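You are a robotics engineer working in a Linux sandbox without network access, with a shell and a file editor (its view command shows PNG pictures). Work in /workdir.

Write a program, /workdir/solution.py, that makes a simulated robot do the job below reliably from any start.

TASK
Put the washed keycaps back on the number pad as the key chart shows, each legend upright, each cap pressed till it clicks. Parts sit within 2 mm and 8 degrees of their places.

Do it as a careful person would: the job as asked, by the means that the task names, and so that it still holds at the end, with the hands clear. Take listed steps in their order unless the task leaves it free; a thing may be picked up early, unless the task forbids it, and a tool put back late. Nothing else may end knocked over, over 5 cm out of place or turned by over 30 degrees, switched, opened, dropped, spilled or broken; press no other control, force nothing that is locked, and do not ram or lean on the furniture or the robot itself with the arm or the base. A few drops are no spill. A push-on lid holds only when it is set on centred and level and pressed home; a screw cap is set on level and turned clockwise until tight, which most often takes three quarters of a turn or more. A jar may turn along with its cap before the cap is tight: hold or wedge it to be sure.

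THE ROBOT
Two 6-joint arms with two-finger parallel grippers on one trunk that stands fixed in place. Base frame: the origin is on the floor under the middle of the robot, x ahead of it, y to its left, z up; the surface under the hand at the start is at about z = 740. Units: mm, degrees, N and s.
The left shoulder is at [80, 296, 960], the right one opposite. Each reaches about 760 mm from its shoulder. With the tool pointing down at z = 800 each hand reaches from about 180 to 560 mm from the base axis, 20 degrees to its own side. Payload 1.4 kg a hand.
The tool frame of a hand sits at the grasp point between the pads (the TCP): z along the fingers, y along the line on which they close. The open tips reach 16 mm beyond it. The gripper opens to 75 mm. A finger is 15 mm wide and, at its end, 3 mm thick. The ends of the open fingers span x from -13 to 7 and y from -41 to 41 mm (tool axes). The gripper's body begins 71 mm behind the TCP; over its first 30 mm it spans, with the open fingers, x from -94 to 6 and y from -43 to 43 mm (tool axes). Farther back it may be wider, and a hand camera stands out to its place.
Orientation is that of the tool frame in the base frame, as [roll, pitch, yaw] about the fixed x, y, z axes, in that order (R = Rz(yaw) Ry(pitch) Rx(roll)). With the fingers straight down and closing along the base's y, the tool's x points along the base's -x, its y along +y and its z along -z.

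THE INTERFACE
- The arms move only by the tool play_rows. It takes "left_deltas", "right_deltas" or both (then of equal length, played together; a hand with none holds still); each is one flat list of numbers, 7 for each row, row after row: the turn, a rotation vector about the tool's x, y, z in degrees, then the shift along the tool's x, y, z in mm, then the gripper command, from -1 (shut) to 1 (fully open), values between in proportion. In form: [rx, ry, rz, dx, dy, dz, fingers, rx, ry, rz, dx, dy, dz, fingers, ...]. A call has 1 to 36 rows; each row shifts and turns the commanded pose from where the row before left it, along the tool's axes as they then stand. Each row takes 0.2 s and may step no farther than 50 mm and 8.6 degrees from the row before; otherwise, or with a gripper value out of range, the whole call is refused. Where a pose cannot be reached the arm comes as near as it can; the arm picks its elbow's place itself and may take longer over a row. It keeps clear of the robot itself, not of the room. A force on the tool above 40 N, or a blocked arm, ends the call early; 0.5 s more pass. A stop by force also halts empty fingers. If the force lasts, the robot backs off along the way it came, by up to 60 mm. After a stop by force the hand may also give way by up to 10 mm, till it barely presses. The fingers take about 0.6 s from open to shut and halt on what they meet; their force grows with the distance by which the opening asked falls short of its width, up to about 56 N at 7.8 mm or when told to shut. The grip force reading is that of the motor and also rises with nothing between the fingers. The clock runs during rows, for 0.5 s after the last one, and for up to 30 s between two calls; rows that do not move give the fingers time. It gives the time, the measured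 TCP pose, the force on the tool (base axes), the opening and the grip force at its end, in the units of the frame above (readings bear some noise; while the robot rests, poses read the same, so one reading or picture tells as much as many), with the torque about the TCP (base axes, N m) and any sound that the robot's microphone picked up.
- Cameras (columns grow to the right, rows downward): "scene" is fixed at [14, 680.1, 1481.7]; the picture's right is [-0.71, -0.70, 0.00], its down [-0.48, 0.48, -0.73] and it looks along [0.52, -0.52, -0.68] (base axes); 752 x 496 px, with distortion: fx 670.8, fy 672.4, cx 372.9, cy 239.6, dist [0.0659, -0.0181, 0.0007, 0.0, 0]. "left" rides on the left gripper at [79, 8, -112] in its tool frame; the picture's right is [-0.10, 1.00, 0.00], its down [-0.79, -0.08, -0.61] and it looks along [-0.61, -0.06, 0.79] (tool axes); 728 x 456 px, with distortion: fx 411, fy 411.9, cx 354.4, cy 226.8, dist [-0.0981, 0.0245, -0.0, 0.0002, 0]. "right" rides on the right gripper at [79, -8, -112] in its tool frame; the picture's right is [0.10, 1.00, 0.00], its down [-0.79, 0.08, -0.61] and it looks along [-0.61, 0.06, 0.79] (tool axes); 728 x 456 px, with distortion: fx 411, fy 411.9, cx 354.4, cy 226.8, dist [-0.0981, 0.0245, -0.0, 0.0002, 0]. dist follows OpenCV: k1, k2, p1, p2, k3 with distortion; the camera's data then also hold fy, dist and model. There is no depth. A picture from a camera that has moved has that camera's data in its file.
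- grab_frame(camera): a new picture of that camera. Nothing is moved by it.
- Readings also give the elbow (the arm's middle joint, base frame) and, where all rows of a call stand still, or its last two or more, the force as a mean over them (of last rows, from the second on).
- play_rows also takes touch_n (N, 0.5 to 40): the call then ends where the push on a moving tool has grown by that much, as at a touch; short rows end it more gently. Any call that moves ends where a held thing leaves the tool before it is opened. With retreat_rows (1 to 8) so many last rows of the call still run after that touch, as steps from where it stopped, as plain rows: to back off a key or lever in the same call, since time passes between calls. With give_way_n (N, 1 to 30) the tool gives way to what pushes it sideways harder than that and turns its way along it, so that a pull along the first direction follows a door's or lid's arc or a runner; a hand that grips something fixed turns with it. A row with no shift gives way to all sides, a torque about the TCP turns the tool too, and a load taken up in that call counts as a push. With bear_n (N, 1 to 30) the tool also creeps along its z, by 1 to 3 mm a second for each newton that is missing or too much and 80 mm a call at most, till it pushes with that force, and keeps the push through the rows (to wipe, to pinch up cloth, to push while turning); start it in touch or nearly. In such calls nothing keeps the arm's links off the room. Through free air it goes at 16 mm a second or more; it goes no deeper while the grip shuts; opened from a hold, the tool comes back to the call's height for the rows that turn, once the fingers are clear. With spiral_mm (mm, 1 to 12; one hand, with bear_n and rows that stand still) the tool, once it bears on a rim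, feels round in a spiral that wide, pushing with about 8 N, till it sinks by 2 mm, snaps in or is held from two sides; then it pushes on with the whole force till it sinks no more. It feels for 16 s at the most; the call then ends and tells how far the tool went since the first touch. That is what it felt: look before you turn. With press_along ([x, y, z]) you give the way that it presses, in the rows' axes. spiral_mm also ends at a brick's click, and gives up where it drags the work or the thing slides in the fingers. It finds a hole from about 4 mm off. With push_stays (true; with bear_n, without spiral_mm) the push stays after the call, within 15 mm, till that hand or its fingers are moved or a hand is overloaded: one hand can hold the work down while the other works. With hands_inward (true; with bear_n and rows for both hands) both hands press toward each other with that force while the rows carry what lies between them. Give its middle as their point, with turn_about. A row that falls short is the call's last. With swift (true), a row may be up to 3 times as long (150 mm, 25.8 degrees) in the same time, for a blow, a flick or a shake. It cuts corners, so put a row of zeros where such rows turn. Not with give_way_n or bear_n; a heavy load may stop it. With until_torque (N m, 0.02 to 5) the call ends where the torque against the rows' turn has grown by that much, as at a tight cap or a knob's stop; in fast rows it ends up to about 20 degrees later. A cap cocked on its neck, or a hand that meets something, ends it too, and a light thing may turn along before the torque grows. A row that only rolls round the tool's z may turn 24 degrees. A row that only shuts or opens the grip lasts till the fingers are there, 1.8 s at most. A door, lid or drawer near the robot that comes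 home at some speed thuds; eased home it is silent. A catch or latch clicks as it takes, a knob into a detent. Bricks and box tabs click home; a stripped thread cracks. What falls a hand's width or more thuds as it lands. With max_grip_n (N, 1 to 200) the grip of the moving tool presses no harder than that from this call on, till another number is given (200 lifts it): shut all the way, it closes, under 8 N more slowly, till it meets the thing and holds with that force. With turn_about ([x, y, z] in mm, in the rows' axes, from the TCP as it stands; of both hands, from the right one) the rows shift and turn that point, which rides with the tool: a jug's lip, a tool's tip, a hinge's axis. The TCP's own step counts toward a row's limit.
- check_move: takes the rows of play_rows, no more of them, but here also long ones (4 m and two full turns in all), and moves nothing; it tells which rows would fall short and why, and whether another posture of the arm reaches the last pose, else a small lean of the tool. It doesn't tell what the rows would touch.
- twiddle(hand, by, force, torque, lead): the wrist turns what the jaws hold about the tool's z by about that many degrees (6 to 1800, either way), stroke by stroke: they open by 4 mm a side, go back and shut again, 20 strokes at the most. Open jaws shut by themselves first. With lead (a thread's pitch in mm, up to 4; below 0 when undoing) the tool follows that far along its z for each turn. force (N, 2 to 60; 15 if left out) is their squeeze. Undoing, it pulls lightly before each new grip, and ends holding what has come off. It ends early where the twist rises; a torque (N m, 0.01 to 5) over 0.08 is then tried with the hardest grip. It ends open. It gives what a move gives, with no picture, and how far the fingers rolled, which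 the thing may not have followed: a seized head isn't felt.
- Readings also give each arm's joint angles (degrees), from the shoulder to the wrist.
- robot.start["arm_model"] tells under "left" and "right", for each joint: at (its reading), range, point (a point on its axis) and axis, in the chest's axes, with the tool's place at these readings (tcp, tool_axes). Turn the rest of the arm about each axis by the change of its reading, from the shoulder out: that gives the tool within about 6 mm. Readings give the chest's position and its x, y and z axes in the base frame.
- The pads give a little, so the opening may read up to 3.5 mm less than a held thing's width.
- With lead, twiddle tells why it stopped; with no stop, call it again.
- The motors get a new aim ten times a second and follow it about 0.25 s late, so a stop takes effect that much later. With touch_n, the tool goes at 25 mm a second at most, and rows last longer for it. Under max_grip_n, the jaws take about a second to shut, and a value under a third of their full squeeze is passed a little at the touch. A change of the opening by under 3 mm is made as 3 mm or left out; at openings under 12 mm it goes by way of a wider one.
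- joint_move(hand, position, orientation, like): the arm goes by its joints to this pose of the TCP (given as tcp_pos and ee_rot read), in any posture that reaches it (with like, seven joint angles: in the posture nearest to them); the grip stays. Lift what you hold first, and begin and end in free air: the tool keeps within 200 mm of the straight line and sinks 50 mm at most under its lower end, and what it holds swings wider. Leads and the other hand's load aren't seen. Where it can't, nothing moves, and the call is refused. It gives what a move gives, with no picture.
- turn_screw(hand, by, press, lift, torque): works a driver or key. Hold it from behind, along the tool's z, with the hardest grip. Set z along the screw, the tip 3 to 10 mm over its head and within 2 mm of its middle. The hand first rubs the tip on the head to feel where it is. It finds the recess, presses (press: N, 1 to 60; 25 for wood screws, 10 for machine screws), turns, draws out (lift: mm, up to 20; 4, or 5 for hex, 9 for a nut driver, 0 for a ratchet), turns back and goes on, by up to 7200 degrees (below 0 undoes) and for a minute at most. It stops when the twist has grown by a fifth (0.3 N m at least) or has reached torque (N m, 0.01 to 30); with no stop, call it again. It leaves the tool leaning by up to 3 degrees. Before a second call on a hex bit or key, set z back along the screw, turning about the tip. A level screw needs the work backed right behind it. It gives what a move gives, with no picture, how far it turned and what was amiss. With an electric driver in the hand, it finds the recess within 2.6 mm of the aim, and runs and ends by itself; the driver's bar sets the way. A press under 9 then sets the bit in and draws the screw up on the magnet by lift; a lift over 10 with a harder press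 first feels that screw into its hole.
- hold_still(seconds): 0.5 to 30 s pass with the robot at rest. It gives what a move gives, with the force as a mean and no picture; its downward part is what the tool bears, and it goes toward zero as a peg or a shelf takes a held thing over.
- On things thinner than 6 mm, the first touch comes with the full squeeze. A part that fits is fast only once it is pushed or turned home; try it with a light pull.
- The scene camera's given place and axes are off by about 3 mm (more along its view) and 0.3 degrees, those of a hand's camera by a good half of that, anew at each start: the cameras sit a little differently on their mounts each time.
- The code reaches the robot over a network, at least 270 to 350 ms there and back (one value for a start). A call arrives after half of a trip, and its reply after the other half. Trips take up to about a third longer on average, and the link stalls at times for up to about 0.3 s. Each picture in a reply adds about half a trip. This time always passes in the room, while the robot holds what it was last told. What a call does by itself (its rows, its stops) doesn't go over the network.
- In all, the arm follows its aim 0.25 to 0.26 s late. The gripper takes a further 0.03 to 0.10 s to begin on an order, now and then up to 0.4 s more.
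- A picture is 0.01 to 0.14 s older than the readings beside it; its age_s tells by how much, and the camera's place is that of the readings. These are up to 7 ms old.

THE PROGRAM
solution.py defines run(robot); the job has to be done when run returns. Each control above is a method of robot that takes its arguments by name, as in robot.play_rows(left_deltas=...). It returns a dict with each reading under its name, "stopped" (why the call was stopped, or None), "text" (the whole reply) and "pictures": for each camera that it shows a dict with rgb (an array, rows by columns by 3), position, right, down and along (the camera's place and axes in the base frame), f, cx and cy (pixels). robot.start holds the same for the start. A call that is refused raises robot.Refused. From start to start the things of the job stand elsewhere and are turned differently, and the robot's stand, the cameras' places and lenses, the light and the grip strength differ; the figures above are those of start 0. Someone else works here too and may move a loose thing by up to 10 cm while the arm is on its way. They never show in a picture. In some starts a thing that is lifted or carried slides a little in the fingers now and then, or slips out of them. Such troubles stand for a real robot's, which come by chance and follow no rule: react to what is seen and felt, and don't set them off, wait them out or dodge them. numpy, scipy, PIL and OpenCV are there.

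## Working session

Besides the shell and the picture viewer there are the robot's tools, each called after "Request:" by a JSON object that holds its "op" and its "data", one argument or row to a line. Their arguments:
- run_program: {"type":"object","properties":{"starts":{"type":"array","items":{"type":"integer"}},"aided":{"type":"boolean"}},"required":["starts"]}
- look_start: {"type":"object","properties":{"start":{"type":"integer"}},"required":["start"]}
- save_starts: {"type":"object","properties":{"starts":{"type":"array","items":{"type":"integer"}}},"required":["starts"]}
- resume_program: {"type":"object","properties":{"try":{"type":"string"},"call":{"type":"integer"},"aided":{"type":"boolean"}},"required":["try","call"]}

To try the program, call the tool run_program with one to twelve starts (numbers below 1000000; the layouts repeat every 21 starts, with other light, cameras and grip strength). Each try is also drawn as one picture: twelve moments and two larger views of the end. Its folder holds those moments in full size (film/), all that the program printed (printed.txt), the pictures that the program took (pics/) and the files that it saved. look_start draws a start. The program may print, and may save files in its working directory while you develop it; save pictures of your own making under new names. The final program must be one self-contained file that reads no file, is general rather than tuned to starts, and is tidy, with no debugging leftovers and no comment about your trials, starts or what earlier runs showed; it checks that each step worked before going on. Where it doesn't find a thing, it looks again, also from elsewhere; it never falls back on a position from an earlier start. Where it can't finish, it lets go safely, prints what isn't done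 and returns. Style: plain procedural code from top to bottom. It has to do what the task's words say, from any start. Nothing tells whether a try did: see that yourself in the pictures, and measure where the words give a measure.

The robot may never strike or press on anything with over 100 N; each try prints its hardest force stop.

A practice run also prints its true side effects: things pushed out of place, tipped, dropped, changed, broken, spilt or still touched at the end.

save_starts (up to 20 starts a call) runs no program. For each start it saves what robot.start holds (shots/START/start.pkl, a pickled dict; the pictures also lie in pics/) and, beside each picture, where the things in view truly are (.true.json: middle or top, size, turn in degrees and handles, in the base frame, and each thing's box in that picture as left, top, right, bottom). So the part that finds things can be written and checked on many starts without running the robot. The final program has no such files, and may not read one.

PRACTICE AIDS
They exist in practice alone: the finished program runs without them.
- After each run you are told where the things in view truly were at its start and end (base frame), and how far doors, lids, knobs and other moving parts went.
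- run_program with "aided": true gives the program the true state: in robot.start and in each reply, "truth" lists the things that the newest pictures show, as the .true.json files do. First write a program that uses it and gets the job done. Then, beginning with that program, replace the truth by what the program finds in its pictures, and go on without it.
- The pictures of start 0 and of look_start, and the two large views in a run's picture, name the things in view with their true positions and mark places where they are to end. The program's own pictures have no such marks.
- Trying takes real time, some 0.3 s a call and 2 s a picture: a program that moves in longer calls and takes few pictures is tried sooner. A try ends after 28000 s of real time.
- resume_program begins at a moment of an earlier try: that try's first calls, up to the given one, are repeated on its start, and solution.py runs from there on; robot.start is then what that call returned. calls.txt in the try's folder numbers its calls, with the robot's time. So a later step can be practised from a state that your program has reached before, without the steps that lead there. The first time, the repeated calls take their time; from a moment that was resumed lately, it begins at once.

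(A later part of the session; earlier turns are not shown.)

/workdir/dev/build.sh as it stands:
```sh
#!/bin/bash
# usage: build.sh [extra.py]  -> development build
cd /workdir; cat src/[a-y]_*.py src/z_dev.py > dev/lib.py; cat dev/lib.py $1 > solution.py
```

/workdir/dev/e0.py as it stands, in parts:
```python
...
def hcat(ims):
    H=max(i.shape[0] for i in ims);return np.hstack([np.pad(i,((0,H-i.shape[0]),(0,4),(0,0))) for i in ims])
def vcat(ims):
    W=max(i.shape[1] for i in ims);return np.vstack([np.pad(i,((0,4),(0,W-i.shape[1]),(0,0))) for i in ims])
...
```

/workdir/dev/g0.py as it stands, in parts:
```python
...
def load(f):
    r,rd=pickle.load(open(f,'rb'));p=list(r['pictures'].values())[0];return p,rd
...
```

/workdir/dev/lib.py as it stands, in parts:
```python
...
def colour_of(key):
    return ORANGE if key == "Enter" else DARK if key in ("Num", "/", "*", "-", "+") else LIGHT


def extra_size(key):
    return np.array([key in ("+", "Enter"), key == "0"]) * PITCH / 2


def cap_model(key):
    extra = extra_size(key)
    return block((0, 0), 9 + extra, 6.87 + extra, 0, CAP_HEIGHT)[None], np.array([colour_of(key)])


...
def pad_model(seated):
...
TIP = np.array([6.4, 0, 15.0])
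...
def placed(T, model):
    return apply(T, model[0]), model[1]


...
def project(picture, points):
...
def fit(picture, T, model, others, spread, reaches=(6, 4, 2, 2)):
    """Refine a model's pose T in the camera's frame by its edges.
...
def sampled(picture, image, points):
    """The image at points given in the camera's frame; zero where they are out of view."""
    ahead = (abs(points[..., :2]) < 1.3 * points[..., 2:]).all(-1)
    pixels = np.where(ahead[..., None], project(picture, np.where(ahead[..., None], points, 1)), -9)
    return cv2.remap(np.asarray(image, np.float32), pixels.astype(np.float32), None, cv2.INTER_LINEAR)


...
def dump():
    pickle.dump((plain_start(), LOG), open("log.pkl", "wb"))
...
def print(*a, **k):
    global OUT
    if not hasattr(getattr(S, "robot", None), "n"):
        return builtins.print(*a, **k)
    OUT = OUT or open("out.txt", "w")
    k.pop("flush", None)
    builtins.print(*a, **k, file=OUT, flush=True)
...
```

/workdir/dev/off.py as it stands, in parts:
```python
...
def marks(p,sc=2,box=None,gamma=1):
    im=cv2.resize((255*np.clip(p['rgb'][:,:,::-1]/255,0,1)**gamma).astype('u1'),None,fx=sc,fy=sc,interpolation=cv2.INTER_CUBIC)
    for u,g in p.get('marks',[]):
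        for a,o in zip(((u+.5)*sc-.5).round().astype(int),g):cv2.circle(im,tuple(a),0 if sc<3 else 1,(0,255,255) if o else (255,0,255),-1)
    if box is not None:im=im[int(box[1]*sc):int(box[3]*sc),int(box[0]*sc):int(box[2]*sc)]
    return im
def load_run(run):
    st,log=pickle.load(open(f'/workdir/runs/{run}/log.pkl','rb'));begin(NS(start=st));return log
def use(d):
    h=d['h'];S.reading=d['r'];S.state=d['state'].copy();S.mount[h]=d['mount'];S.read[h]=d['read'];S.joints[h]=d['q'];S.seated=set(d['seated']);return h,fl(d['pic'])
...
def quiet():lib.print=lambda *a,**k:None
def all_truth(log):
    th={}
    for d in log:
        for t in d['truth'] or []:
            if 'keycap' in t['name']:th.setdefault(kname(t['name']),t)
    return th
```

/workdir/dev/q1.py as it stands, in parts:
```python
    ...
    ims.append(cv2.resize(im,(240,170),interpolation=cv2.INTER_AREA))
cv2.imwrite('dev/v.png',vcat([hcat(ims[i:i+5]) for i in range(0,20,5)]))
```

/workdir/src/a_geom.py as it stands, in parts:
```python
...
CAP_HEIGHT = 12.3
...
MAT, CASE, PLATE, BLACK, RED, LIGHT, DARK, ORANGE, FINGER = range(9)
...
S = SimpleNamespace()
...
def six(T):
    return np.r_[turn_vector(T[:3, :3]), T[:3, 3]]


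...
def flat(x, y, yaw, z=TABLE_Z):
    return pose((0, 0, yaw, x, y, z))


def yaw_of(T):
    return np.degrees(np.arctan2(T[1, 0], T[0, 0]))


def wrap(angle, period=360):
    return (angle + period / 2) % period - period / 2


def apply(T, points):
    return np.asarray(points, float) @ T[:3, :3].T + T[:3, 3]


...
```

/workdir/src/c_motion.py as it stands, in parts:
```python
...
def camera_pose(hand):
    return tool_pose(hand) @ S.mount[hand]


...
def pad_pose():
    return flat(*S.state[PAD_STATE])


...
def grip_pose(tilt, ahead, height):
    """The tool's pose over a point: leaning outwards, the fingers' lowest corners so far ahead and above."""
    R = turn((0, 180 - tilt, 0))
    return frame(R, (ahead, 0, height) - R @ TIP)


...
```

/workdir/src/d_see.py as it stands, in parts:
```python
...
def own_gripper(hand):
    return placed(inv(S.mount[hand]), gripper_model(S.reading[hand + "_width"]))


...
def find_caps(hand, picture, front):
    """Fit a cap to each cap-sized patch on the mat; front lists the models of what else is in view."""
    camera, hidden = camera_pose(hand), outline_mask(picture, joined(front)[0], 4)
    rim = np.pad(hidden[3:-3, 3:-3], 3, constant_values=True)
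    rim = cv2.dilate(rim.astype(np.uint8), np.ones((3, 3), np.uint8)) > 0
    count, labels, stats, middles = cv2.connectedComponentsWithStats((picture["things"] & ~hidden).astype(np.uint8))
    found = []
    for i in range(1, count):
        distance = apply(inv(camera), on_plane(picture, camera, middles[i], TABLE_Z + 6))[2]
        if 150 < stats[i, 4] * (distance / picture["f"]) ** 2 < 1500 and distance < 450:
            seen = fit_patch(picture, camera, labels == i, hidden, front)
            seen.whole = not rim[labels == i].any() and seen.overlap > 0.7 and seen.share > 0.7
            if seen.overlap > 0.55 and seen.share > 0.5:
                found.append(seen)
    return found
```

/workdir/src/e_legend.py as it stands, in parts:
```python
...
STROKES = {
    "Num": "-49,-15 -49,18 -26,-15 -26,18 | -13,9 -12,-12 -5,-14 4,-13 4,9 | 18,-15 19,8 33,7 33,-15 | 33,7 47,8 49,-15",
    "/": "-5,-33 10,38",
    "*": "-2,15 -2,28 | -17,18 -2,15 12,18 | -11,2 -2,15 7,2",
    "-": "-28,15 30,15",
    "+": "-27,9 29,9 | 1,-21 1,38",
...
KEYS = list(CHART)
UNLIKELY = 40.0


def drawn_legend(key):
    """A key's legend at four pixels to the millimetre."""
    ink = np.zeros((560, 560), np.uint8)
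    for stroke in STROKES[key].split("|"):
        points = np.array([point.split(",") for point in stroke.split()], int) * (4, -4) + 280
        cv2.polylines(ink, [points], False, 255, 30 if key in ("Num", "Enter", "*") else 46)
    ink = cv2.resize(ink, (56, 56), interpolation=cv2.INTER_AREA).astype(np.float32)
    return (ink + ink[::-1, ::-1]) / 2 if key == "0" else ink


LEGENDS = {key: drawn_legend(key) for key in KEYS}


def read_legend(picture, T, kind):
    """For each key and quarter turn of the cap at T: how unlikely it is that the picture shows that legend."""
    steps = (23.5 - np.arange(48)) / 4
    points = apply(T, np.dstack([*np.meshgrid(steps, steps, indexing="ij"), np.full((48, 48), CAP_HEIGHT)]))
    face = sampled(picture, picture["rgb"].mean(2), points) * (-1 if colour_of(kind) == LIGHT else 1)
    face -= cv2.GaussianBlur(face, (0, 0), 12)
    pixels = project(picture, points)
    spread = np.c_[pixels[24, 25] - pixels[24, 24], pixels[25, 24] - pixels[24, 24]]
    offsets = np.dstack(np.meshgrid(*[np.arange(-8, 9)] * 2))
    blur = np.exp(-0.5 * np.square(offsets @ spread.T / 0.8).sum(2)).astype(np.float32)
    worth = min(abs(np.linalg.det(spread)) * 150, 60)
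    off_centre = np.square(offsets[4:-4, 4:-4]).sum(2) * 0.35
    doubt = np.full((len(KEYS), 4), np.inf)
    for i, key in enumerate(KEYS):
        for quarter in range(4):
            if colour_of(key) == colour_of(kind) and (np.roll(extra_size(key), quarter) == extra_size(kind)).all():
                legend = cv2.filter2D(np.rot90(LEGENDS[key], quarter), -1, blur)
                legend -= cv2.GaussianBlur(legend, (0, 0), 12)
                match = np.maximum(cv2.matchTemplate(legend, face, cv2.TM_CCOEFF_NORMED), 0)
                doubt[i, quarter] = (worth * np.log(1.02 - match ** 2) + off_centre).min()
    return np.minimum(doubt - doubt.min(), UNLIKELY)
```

```bash
cd /workdir && cat > dev/q4.py <<'E'
from off import *
quiet();R=[];bad=[]
for run in sys.argv[1:]:
    log=load_run(run);n=0
    for i,d in enumerate(log):
        if d['r'][d['h']+'_width']<70:continue
        n+=1
        if n>14:break
        h,p=use(d);S.pad_found=True;front=[own_gripper(h),placed(inv(camera_pose(h))@pad_pose(),pad_model(S.seated))]
        th=all_truth(log[i:]);th.update(all_truth([d]))
        for s in find_caps(h,p,front):
            T=camera_pose(h)@s.T;k=min(th,key=lambda k:norm(th[k]['centre'][:2]-T[:2,3]));e=norm(th[k]['centre'][:2]-T[:2,3])
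            ok=e<25 and colour_of(k)==colour_of(s.kind) and extra_size(k).any()==extra_size(s.kind).any()
            R.append((ok,s.inside,s.overlap,s.share,norm(s.T[:3,3]),colour_of(s.kind),wrap(yaw_of(T)-th[k]['yaw'],90)))
            if s.inside and (not ok or s.share<0.6 or s.overlap<0.7):
                u=project(p,s.T[:3,3]).astype(int);im=np.pad(marks(p,3),((120,120),(120,120),(0,0)))[u[1]*3+30:u[1]*3+210,u[0]*3+30:u[0]*3+210].copy();cv2.putText(im,'%d %s>%s %.2f %.2f'%(ok,k,s.kind,s.overlap,s.share),(2,12),0,.45,(255,255,255));bad.append(im)
R=np.array(R,float)
for ok in (1,0):
    for ins in (1,0):
        r=R[(R[:,0]==ok)&(R[:,1]==ins)]
        if len(r):print('ok',ok,'inside',ins,len(r),'overlap',np.percentile(r[:,2],[0,5,50,95]),'share',np.percentile(r[:,3],[0,5,25,50,95]),'yaw',np.percentile(abs(r[:,6]),[50,90,99]))
bad=bad[:28];print(len(bad))
while len(bad)%7:bad.append(bad[0]*0)
cv2.imwrite('dev/v.png',vcat([hcat(bad[i:i+7]) for i in range(0,len(bad),7)]))
E
python3 - <<'E'
s=open('/workdir/src/d_see.py').read()
s=s.replace('''            seen.whole = not rim[labels == i].any() and seen.overlap > 0.7 and seen.share > 0.7
            if seen.overlap > 0.55 and seen.share > 0.5:''','''            seen.inside = not rim[labels == i].any()
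            seen.whole = seen.inside and seen.overlap > 0.7 and seen.share > 0.5
            if seen.overlap > 0.5 and seen.share > 0.3:''')
open('/workdir/src/d_see.py','w').write(s)
E
bash dev/build.sh dev/x6.py; rm -f dev/v.png; time python3 dev/q4.py 015_start15 015_start14 015_start3 016_start1
```

```text
ok 1 inside 1 186 overlap [0.7  0.77 0.86 0.92] share [0.6  0.75 0.85 0.94 1.  ] yaw [0.9  2.31 5.88]
ok 1 inside 0 61 overlap [0.6  0.63 0.82 0.92] share [0.33 0.39 0.71 0.91 1.  ] yaw [ 1.22 12.73 40.63]
ok 0 inside 1 4 overlap [0.79 0.8  0.86 0.92] share [0.54 0.54 0.55 0.56 0.8 ] yaw [11.29 21.4  23.59]
ok 0 inside 0 11 overlap [0.61 0.63 0.7  0.89] share [0.33 0.35 0.43 0.57 0.89] yaw [ 9.61 41.75 44.49]
4
real	0m9.154s
user	0m8.963s
sys	0m0.392s
```

View /workdir/dev/v.png

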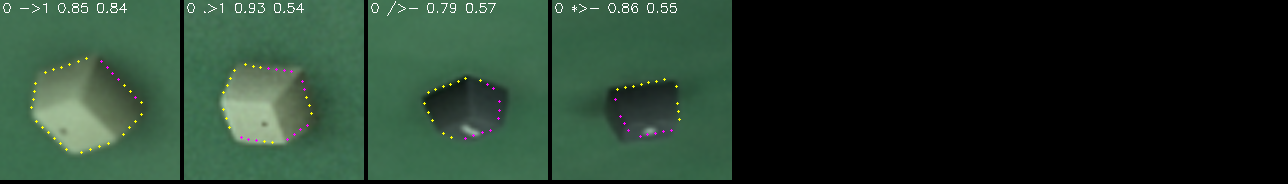

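Request:
{"op": "run_program", "data": {
  "starts": [1],
  "aided": true
}}

```text
start 1: the program ran to its end; ended at 492 s after 286 calls; force stops 0; side effects: none; picture: runs/020_start1/film.png
truly, at the start (base frame, mm): num lock keycap middle [363.0, 133.0, 746.0], turned -89.0 degrees; slash keycap middle [438.0, 302.0, 746.0], turned -154.0 degrees; star keycap middle [357.0, 375.0, 746.0], turned 168.0 degrees; minus keycap middle [539.0, 288.0, 746.0], turned 176.0 degrees; digit seven keycap middle [336.0, 74.0, 746.0], turned 74.0 degrees; digit eight keycap middle [558.0, 226.0, 746.0], turned -171.0 degrees; digit nine keycap middle [594.0, -207.0, 746.0], turned -140.0 degrees; plus keycap middle [454.0, -62.0, 746.0], turned -145.0 degrees; digit four keycap middle [600.0, 226.0, 746.0], turned 144.0 degrees; digit five keycap middle [639.0, -176.0, 746.0], turned 5.0 degrees; digit six keycap middle [501.0, 267.0, 746.0], turned -131.0 degrees; digit one keycap middle [505.0, 223.0, 746.0], turned 155.0 degrees; digit two keycap middle [549.0, -28.0, 746.0], turned -17.0 degrees; digit three keycap middle [441.0, 10.0, 746.0], turned -59.0 degrees; enter keycap middle [514.0, 376.0, 746.0], turned -97.0 degrees; digit zero keycap middle [523.0, -145.0, 746.0], turned 168.0 degrees
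truly, at the end (base frame, mm): num lock keycap middle [363.0, 133.0, 746.0], turned -89.0 degrees; slash keycap middle [438.0, 302.0, 746.0], turned -154.0 degrees; star keycap middle [357.0, 375.0, 746.0], turned 168.0 degrees; minus keycap middle [540.0, 287.0, 746.0], turned 177.0 degrees; digit seven keycap middle [336.0, 74.0, 746.0], turned 74.0 degrees; digit eight keycap middle [558.0, 226.0, 746.0], turned -171.0 degrees; digit nine keycap middle [594.0, -207.0, 746.0], turned -140.0 degrees; plus keycap middle [454.0, -62.0, 746.0], turned -145.0 degrees; digit four keycap middle [600.0, 226.0, 746.0], turned 144.0 degrees; digit five keycap middle [639.0, -176.0, 746.0], turned 5.0 degrees; digit six keycap middle [512.0, 269.0, 746.0], turned -124.0 degrees; digit one keycap middle [505.0, 223.0, 746.0], turned 155.0 degrees; digit two keycap middle [549.0, -28.0, 746.0], turned -17.0 degrees; digit three keycap middle [441.0, 10.0, 746.0], turned -59.0 degrees; enter keycap middle [514.0, 376.0, 746.0], turned -97.0 degrees; digit zero keycap middle [523.0, -145.0, 746.0], turned 168.0 degrees
```

```bash
cd /workdir && d=$(ls -d runs/* | tail -1); grep "RES\|CAP" $d/out.txt | cut -c1-190; grep -c nudge $d/out.txt; grep "miss\|nudge\|at cap" $d/out.txt | sed -n 1,60p
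```

```text
CAP 6 [503.24 272.21]
RES 6 h 5 tip [ 0.75 -2.3   5.41] z0 748.3 moved [-0.39  0.11  0.36] w 16.0 16.0 16.0 22.2 pic 4 [([500.0, 267.0, 769.0], -130.0, 6, [762.0, 776.0])]
RES 6 h 7 tip [ 0.8  -0.53  6.35] z0 749.4 moved [-1.19 -0.25  0.08] w 15.1 15.1 15.1 23.1 pic 8 [([501.0, 267.0, 769.0], -127.0, 2, [762.0, 775.0])]
RES 6 h 8 tip [-0.1  -0.89  7.3 ] z0 750.0 moved [-0.93 -0.39  0.33] w 14.6 14.6 14.6 23.1 pic 13 [([503.0, 266.0, 769.0], -129.0, 1, [763.0, 776.0])]
RES 6 h 9 tip [ 1.81 -0.44  9.05] z0 751.8 moved [-0.77  0.29 -0.05] w 13.7 13.7 13.7 22.7 pic 17 [([505.0, 267.0, 768.0], -126.0, 1, [762.0, 775.0])]
RES 6 h 10 tip [0.95 0.77 9.42] z0 752.1 moved [-0.55  0.01  0.34] w 13.4 13.4 13.4 25.0 pic 22 [([507.0, 268.0, 769.0], -125.0, 1, [763.0, 775.0])]
RES 6 h 11 tip [ 1.66 -0.43 10.33] z0 752.8 moved [-0.56 -0.21  0.58] w 13.4 13.4 13.2 23.7 pic 26 [([507.0, 269.0, 768.0], -124.0, 2, [761.0, 774.0])]
RES 6 h 12 tip [ 1.48 -1.58 12.38] z0 754.9 moved [-0.47 -0.14  0.43] w 0.0 0.0 0.0 8.0 pic 30 [([512.0, 269.0, 746.0], -124.0, 0, [740.0, 752.0])]
RES 6 h 13 tip [ 1.25 -0.8  13.41] z0 755.7 moved [-0.86 -0.57  0.15] w 0.0 0.0 0.0 11.1 pic 34 [([512.0, 269.0, 746.0], -124.0, 0, [740.0, 752.0])]
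CAP - [540.04 290.25]
RES - h 5 tip [1.04 0.24 5.09] z0 750.9 moved [-0.1  -0.21  0.08] w 16.0 16.0 16.0 23.1 pic 40 [([535.0, 288.0, 767.0], 176.0, 1, [760.0, 773.0])]
RES - h 7 tip [0.75 0.59 4.81] z0 751.4 moved [ 0.46 -0.19  0.34] w 15.7 15.7 15.7 21.2 pic 46 [([534.0, 289.0, 768.0], 177.0, 4, [761.0, 775.0])]
RES - h 8 tip [0.71 0.1  7.62] z0 753.9 moved [0.26 0.07 0.16] w 14.3 14.3 14.3 23.0 pic 51 [([535.0, 288.0, 767.0], 177.0, 1, [761.0, 773.0])]
RES - h 9 tip [-0.81  0.09  8.85] z0 754.3 moved [ 0.61 -0.22  0.29] w 14.0 14.0 14.0 23.0 pic 56 [([536.0, 288.0, 767.0], 177.0, 1, [761.0, 774.0])]
RES - h 10 tip [-0.54  0.44 10.52] z0 755.7 moved [0.44 0.34 0.17] w 13.7 13.7 13.7 23.8 pic 61 [([534.0, 288.0, 766.0], 177.0, 1, [760.0, 773.0])]
RES - h 11 tip [ 1.82  0.45 11.15] z0 756.4 moved [0.28 0.31 0.8 ] w 13.4 13.4 13.4 25.1 pic 65 [([536.0, 288.0, 767.0], 177.0, 2, [760.0, 774.0])]
RES - h 12 tip [ 1.68  0.58 12.64] z0 757.9 moved [ 2.07 -0.22  1.34] w 0.0 0.0 0.0 45.1 pic 69 [([540.0, 287.0, 746.0], 177.0, 0, [740.0, 752.0])]
RES - h 13 tip [-0.24 -0.57 13.3 ] z0 758.4 moved [1.76 1.6  0.96] w 0.0 0.0 0.0 10.9 pic 74 [([540.0, 287.0, 746.0], 177.0, 0, [740.0, 752.0])]
80
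      miss [0.66 0.21 0.5 ] [-0.14  0.02 -0.21  0.19 -0.25  0.04]
      nudge [-0.05  0.06 -0.05  0.33 -0.23 -0.85]
  at cap 5 [ 0.75 -2.3   5.41] dz 0.82
      miss [ 0.8  -0.04  0.4 ] [-0.07 -0.03 -0.03 -0.11 -0.14  0.09]
      miss [-0.29 -0.38 -0.16] [-0.09  0.01 -0.04  0.14 -0.36  0.18]
      nudge [-0.06  0.11 -0.08 -0.42  0.    0.32]
  at cap 7 [ 0.8  -0.53  6.35] dz 0.85
      miss [0.08 0.24 0.76] [-0.07 -0.07 -0.11  0.21 -0.09  0.01]
      miss [-3.24  0.07 -3.3 ] [-0.02  0.38  0.01  0.48 -0.16  0.23]
      nudge [ 0.19  0.17 -0.09 -1.37  1.96  5.27]
      nudge [ 0.01  0.07 -0.11 -0.25  0.39  4.53]
      nudge [ 0.01  0.07 -0.06 -0.33  0.5   4.69]
      nudge [ 0.05  0.08  0.06 -0.39  0.38  4.17]
      nudge [ 0.05  0.08  0.06 -0.3   0.36  3.83]
      nudge [-0.13 -0.03  0.1   0.01 -1.32 -4.01]
      nudge [ 0.22  0.14  0.08 -1.36  1.87  1.69]
  at cap 8 [1.12 0.79 7.02] dz 0.78
      nudge [ 0.05  0.12 -0.07  0.77  0.47  1.62]
      nudge [ 0.04  0.17 -0.08  0.43  0.95  1.48]
      nudge [-0.06  0.3   0.03 -0.66  0.15  1.34]
      nudge [-0.12  0.26 -0.03 -0.3  -0.13  1.21]
      nudge [-0.05  0.27  0.13 -0.08  0.15  1.2 ]
      nudge [-0.05  0.27  0.13 -0.14  0.02  1.04]
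      nudge [-0.05  0.27  0.13 -0.09  0.06  1.21]
  at cap 8 [-0.1  -0.89  7.3 ] dz 0.80
      miss [ 1.71 -0.05  0.6 ] [-0.09  0.11 -0.36  0.09 -0.17  0.05]
      miss [ 0.14 -0.21 -0.02] [-0.11  0.04 -0.12  0.15 -0.35  0.14]
      nudge [-0.06  0.1  -0.07 -0.14 -0.15  0.03]
  at cap 9 [ 1.81 -0.44  9.05] dz 0.63
      miss [ 0.47 -0.    0.16] [-0.09  0.12 -0.32  0.31 -0.22  0.03]
      miss [-1.21  0.28 -0.72] [-0.14 -0.02  0.16  0.06 -0.32  0.04]
      nudge [ 0.    0.12 -0.05 -0.42  0.82  1.16]
      nudge [-0.03  0.08 -0.13  0.19  0.98  1.16]
      nudge [-0.03  0.08 -0.18  0.41  0.89  1.15]
      nudge [-0.18  0.04 -0.12  0.86 -0.37  0.4 ]
  at cap 10 [ 2.82 -1.31  9.47] dz 0.85
      nudge [-0.18  0.06  0.17  1.92 -0.98  0.94]
      nudge [-0.05  0.19  0.15  0.75  0.73  0.85]
  at cap 10 [0.95 0.77 9.42] dz 0.61
      miss [ 1.66 -0.14  0.73] [-0.1   0.17 -0.53  0.33 -0.22  0.11]
      miss [-1.36  0.22 -0.87] [-0.05  0.02  0.13  0.15 -0.08  0.31]
      nudge [ 0.03  0.07 -0.15 -0.45  0.91  1.42]
      nudge [-0.03  0.04 -0.11  0.48  0.44  0.8 ]
  at cap 11 [ 1.66 -0.43 10.33] dz 0.77
      miss [1.26 0.6  0.38] [-0.16  0.22 -0.54  0.4  -0.16  0.02]
      miss [ 1.15 -0.44  0.52] [-0.07  0.02 -0.17  0.01 -0.26  0.21]
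      nudge [-0.12  0.05 -0.1   0.12 -0.84 -0.77]
  at cap 12 [ 1.48 -1.58 12.38] dz 0.86
      miss [1.22 0.63 0.15] [-0.14  0.13 -0.28  0.06 -0.12  0.  ]
      miss [0.38 1.09 0.24] [-0.26 -0.09  0.09 -0.15 -0.31  0.05]
      nudge [-0.1   0.07 -0.12  0.64  0.18 -0.35]
  at cap 13 [ 1.25 -0.8  13.41] dz 0.53
      miss [ 0.39 -0.43  0.08] [-0.01  0.14 -0.34  0.35 -0.12  0.23]
      miss [-0.65  0.02 -0.4 ] [-0.04 -0.02  0.12 -0.03 -0.05  0.2 ]
      nudge [-0.06  0.03 -0.1  -0.48 -0.05  0.47]
  at cap 5 [2.11 0.74 3.85] dz -0.06
      nudge [-0.14  0.06 -0.25  1.41  0.5   1.92]
      nudge [-0.16  0.17 -0.1   0.59 -0.23  2.03]
      nudge [-0.08  0.14  0.03  0.69  0.29  2.16]
      nudge [-0.11  0.15  0.05  0.6   0.57  1.97]
```

```bash
cd /workdir && cat > dev/q5.py <<'E'
from off import *
quiet();log=load_run('020_start1');R=pickle.load(open('runs/020_start1/R.pkl','rb'));ims=[]
for kind,h,a,grip,tip,w in R:
    if w<9:continue
    s=''
    for k in (0,1):
        hand,p=use(log[a+k]);front=[own_gripper(hand)]
        g=flat(0,0,-round(wrap(yaw_of(grip)-180)/90)*90,0)@grip
        tp=apply(g,TIP);g=grip_pose(28,tp[0],tp[2])
        T=inv(g@S.mount[hand]);seen=fit(p,T,cap_model(kind),front,(3,3,2,1.5,1,1.5),(4,3,2,2))
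        s+=' | %.2f %d %s %s'%(seen.share,seen.count,six(inv(T)@seen.T)[:3],apply(inv(S.mount[hand]@seen.T),TIP))
        if k:ims.append(marks(p,3,(315,125,395,215),.75))
    print(kind,h,w,tip,s)
cv2.imwrite('dev/v.png',vcat([hcat(ims[:6]),hcat(ims[6:])]))
E
rm dev/v.png; python3 dev/q5.py
```

```text
1 5 16.0 [ 0.75 -2.3   5.41]  | 0.43 22 [0.19 0.07 1.02] [1.5  0.28 5.77] | 0.46 25 [-0.44 -0.53  1.54] [1.7  0.23 5.7 ]
1 7 15.1 [ 0.8  -0.53  6.35]  | 0.90 46 [2.3  0.15 2.02] [1.22 0.09 5.79] | 0.87 46 [ 2.19 -0.3   1.95] [1.42 0.06 5.6 ]
1 8 14.6 [-0.1  -0.89  7.3 ]  | 0.84 43 [ 1.77 -0.48 -1.19] [-0.35  0.2   6.56] | 0.80 41 [ 1.79 -1.04 -1.22] [-0.12  0.2   6.32]
1 9 13.7 [ 1.81 -0.44  9.05]  | 0.94 51 [ 0.98 -0.59  3.15] [2.63 0.02 8.62] | 0.91 49 [ 1.22 -1.05  3.14] [2.5  0.05 8.68]
1 10 13.4 [0.95 0.77 9.42]  | 1.00 51 [ 0.96 -0.34  0.65] [1.13 0.11 9.22] | 0.94 48 [ 0.42 -1.31  0.53] [1.5  0.07 8.86]
1 11 13.2 [ 1.66 -0.43 10.33]  | 0.96 50 [ 2.09 -0.31  0.  ] [1.76 0.08 9.99] | 0.94 49 [ 1.92 -1.39 -0.21] [2.11 0.07 9.66]
- 5 16.0 [1.04 0.24 5.09]  | 0.69 38 [0.86 0.12 0.15] [1.08 0.54 4.68] | 0.79 42 [1.37 0.76 0.39] [1.13 0.39 4.74]
- 7 15.7 [0.75 0.59 4.81]  | 0.54 27 [-1.65 -0.09  0.25] [0.7 0.2 4.5] | 0.82 40 [-3.49  1.41  1.5 ] [0.31 0.09 4.56]
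- 8 14.3 [0.71 0.1  7.62]  | 0.67 35 [-0.44  1.01 -0.09] [0.39 0.12 7.76] | 0.89 47 [0.19 1.02 0.11] [0.62 0.23 7.62]
- 9 14.0 [-0.81  0.09  8.85]  | 0.81 43 [ 0.24 -0.34  0.51] [-0.37  0.21  8.48] | 0.92 44 [ 0.5  -0.01  0.52] [-0.56  0.33  8.65]
- 10 13.7 [-0.54  0.44 10.52]  | 0.74 37 [-0.15 -0.91  0.12] [-0.25  0.51 10.09] | 0.84 42 [0.25 0.43 0.9 ] [-0.43  0.42 10.31]
- 11 13.4 [ 1.82  0.45 11.15]  | 0.85 46 [ 1.67 -0.27 -1.19] [ 1.95  0.33 11.01] | 0.85 47 [ 1.83  0.21 -1.05] [ 1.88  0.25 11.07]
```

View /workdir/dev/v.png

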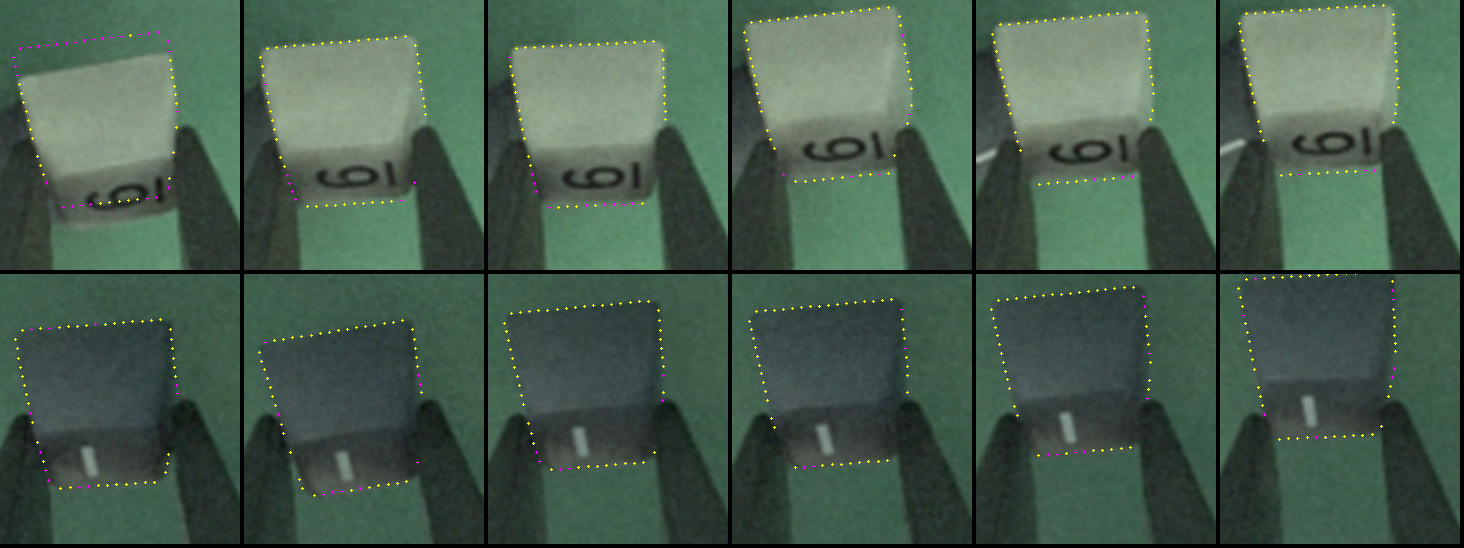

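```bash
cd /workdir && python3 - <<'E'
s=open('src/e_legend.py').read()
i=s.index('def drawn_legend')
s=s[:i]+'''def drawn_legend(key):
    """A key's legend at four pixels to the millimetre."""
    ink = np.zeros((720, 720), np.uint8)
    for stroke in STROKES[key].split("|"):
        points = np.array([point.split(",") for point in stroke.split()], int) * (4, -4) + 360
        cv2.polylines(ink, [points], False, 255, 30 if key in ("Num", "Enter", "*") else 46)
    ink = cv2.resize(ink, (72, 72), interpolation=cv2.INTER_AREA).astype(np.float32)
    return (ink + ink[::-1, ::-1]) / 2 if key == "0" else ink


LEGENDS = {key: drawn_legend(key) for key in KEYS}
SHIFTS = np.dstack(np.meshgrid(*[np.arange(-12, 13)] * 2, indexing="ij"))


def top_face(picture, T, kind):
    """The ink on the top of the cap at T, how the camera blurs it, and how much it can tell."""
    steps = (23.5 - np.arange(48)) / 4
    points = apply(T, np.dstack([*np.meshgrid(steps, steps, indexing="ij"), np.full((48, 48), CAP_HEIGHT)]))
    ink = sampled(picture, picture["rgb"].mean(2), points) * (-1 if colour_of(kind) == LIGHT else 1)
    pixels = project(picture, points)
    spread = np.c_[pixels[25, 24] - pixels[24, 24], pixels[24, 25] - pixels[24, 24]]
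    blur = np.exp(-0.5 * np.square(SHIFTS[4:-4, 4:-4] @ spread.T / 0.8).sum(2)).astype(np.float32)
    return SimpleNamespace(ink=ink - cv2.GaussianBlur(ink, (0, 0), 12), blur=blur,
                           worth=min(abs(np.linalg.det(spread)) * 150, 60))


def likeness(face, key, quarter):
    """How well a face matches a legend turned by so many quarters, at each of the shifts."""
    legend = cv2.filter2D(np.rot90(LEGENDS[key], quarter), -1, face.blur)
    legend -= cv2.GaussianBlur(legend, (0, 0), 12)
    return np.maximum(cv2.matchTemplate(legend, face.ink, cv2.TM_CCOEFF_NORMED), 0)


def legend_shift(face, key, quarter=0):
    """How far from its place on the face the legend appears; infinite if it does not."""
    match = likeness(face, key, quarter)
    S.match = match.max(), SHIFTS.reshape(-1, 2)[match.argmax()] / 4  #DEV
    return norm(SHIFTS.reshape(-1, 2)[match.argmax()]) / 4 if match.max() > LEGIBLE else np.inf


def read_legend(face, kind):
    """For each key and quarter turn: how unlikely it is that the face shows that legend. None if it shows none."""
    doubt = np.full((len(KEYS), 4), np.inf)
    for i, key in enumerate(KEYS):
        for quarter in range(4):
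            if colour_of(key) == colour_of(kind) and (np.roll(extra_size(key), quarter) == extra_size(kind)).all():
                doubt[i, quarter] = (face.worth * np.log(1.02 - likeness(face, key, quarter) ** 2)
                                     + 0.35 * np.square(SHIFTS).sum(2)).min()
    i, quarter = divmod(doubt.argmin(), 4)
    return np.minimum(doubt - doubt.min(), UNLIKELY) if legend_shift(face, KEYS[i], quarter) < 1.5 else None


'''
s=s.replace("UNLIKELY = 40.0\n","UNLIKELY = 40.0\nLEGIBLE = 0.5\n")
open('src/e_legend.py','w').write(s)
E
cat > dev/q6.py <<'E'
from off import *
quiet();R={}
for run in ['015_start15','015_start14','015_start3','015_start7','016_start1','020_start1']:
    try:log=load_run(run)
    except Exception as e:print(run,e);continue
    for i,d in enumerate(log):
        w=d['r'][d['h']+'_width']
        if w<30 or (w<70 and i%3):continue
        h,p=use(d);S.pad_found=True;front=[own_gripper(h),placed(inv(camera_pose(h))@pad_pose(),pad_model(S.seated))]
        th=all_truth([d])
        for s in find_caps(h,p,front):
            if not s.whole or not th:continue
            T=camera_pose(h)@s.T;k=min(th,key=lambda k:norm(th[k]['centre'][:2]-T[:2,3]));e=norm(th[k]['centre'][:2]-T[:2,3])
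            if e>20 or colour_of(k)!=colour_of(s.kind) or extra_size(k).any()!=extra_size(s.kind).any():continue
            Tt=s.T@flat(0,0,round(wrap(th[k]['yaw']+90-yaw_of(T))/90)*90,0)
            f=top_face(p,Tt,k);legend_shift(f,k);m,o=S.match
            view=np.degrees(np.arccos(-s.T[:3,2]@s.T[:3,3]/norm(s.T[:3,3])))
            M=likeness(f,k,0).astype(float);W=np.maximum(M-M.max()+0.08,0);c=(SHIFTS*W[...,None]).sum((0,1))/W.sum()/4
            db=read_legend(f,k);j=KEYS.index(k)
            R.setdefault(k,[]).append((m,*c,f.worth,view,np.nan if db is None else db[j,2]-db[j,0],np.nan if db is None else np.delete(db,j,0).min()-db[j,0]))
pickle.dump(R,open('dev/leg.pkl','wb'))
for k in KEYS:
    r=np.array(R[k]);g=r[r[:,3]>25];print('%-5s'%k,len(r),len(g),'ncc',np.percentile(r[:,0],[0,10,50]),'shift',g[:,1:3].mean(0),g[:,1:3].std(0),'none',np.isnan(r[:,5]).sum(),'flip',np.nanpercentile(r[:,5],[0,10,50]),'other',np.nanpercentile(r[:,6],[0,10,50]))
E
bash dev/build.sh; time python3 dev/q6.py
```

```text
Num   32 21 ncc [0.93 0.93 0.95] shift [0.16 0.02] [0.35 0.24] none 0 flip [ 7.36 14.52 40.  ] other [15.12 30.82 40.  ]
/     38 28 ncc [0.95 0.96 0.98] shift [-0.09  0.39] [0.52 0.37] none 0 flip [-9.27 -5.36 -0.01] other [ 5.75 23.28 38.52]
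*     22 14 ncc [0.95 0.97 0.97] shift [ 0.04 -0.07] [0.39 0.2 ] none 0 flip [ 3.6  32.26 40.  ] other [-0.13 38.23 40.  ]
-     49 35 ncc [0.92 0.96 0.97] shift [0.37 0.2 ] [0.4  0.39] none 0 flip [20.46 33.57 40.  ] other [14.61 30.52 40.  ]
7     21 9 ncc [0.55 0.96 0.97] shift [-0.12  0.2 ] [0.25 0.34] none 1 flip [ 0.72 25.72 40.  ] other [ 0.11 17.52 37.31]
8     33 17 ncc [0.62 0.94 0.95] shift [0.07 0.45] [0.24 0.29] none 0 flip [-0.01  1.33 12.07] other [-0.6   4.83 27.45]
9     42 18 ncc [0.52 0.77 0.94] shift [0.13 0.1 ] [0.26 0.18] none 1 flip [-0.65 -0.23 38.53] other [-1.77 -0.49 23.51]
+     34 5 ncc [0.92 0.94 0.97] shift [-0.32  0.11] [0.54 0.16] none 1 flip [-2.75  0.48  9.96] other [37.25 40.   40.  ]
4     38 11 ncc [0.75 0.94 0.96] shift [-0.1   0.17] [0.29 0.25] none 0 flip [ 0.54 16.02 40.  ] other [-0.05 15.17 39.54]
5     32 14 ncc [0.27 0.89 0.97] shift [0.1  0.03] [0.26 0.22] none 3 flip [ 1.44 17.11 32.26] other [ 0.46 17.24 33.77]
6     43 25 ncc [0.7  0.92 0.93] shift [0.24 0.25] [0.35 0.28] none 0 flip [ 1.37 27.18 40.  ] other [-2.27 16.19 28.17]
1     41 22 ncc [0.9  0.96 0.96] shift [-0.12  0.38] [0.29 0.3 ] none 0 flip [ 0.91 17.72 40.  ] other [ 2.33 26.88 40.  ]
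2     39 7 ncc [0.56 0.78 0.97] shift [ 0.08 -0.11] [0.3  0.27] none 0 flip [-0.39  0.11 19.01] other [-2.02 -0.09 25.81]
3     42 9 ncc [0.72 0.95 0.97] shift [-0.05 -0.01] [0.24 0.11] none 0 flip [ 1.77 13.5  31.26] other [ 0.73  9.35 22.18]
Enter 22 13 ncc [0.92 0.94 0.96] shift [0.23 0.25] [0.37 0.36] none 0 flip [ 0.73 22.03 38.16] other [40. 40. 40.]
0     30 4 ncc [0.52 0.71 0.97] shift [0.11 0.21] [0.15 0.06] none 0 flip [0. 0. 0.] other [40. 40. 40.]
.     8 2 ncc [0.84 0.85 0.87] shift [-0.18 -0.21] [0.33 0.13] none 0 flip [19.39 21.83 27.07] other [17.8  18.89 24.08]
real	0m46.497s
user	0m45.894s
sys	0m0.708s
```

```bash
cd /workdir && cat > dev/q7.py <<'E'
from off import *
quiet();F={}
for run in ['015_start15','015_start14','015_start3','015_start7','016_start1']:
    log=load_run(run)
    for i,d in enumerate(log):
        w=d['r'][d['h']+'_width']
        if w<70:continue
        h,p=use(d);S.pad_found=True;front=[own_gripper(h),placed(inv(camera_pose(h))@pad_pose(),pad_model(S.seated))]
        th=all_truth([d])
        for s in find_caps(h,p,front):
            if not s.whole or not th:continue
            T=camera_pose(h)@s.T;k=min(th,key=lambda k:norm(th[k]['centre'][:2]-T[:2,3]));e=norm(th[k]['centre'][:2]-T[:2,3])
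            if k not in '0/-+8' or e>20 or colour_of(k)!=colour_of(s.kind) or extra_size(k).any()!=extra_size(s.kind).any():continue
            Tt=s.T@flat(0,0,round(wrap(th[k]['yaw']+90-yaw_of(T))/90)*90,0)
            view=np.degrees(np.arccos(-s.T[:3,2]@s.T[:3,3]/norm(s.T[:3,3])))
            st=(119.5-np.arange(240))/(6 if k in '0+' else 11)
            pts=apply(Tt,np.dstack([*np.meshgrid(st,st,indexing='ij'),np.full((240,240),CAP_HEIGHT)]))
            F.setdefault(k,[]).append((view+norm(s.T[:3,3])/10,sampled(p,p['rgb'],pts),run[-2:],view))
rows=[]
for k in '/0-+':
    ims=[]
    for _,im,r,v in sorted(F[k],key=lambda f:f[0])[:5]:
        im=np.clip(im[:,:,::-1]*(2.2 if k!='0' else 1.3),0,255).astype('u1').copy();im[120,::4]=im[::4,120]=(0,0,255);cv2.putText(im,'%s %.0f'%(r,v),(2,12),0,.45,(255,255,255));ims.append(im)
    rows.append(hcat(ims))
cv2.imwrite('dev/v.png',vcat(rows))
E
rm dev/v.png; python3 dev/q7.py
```

```text
(no output)
```

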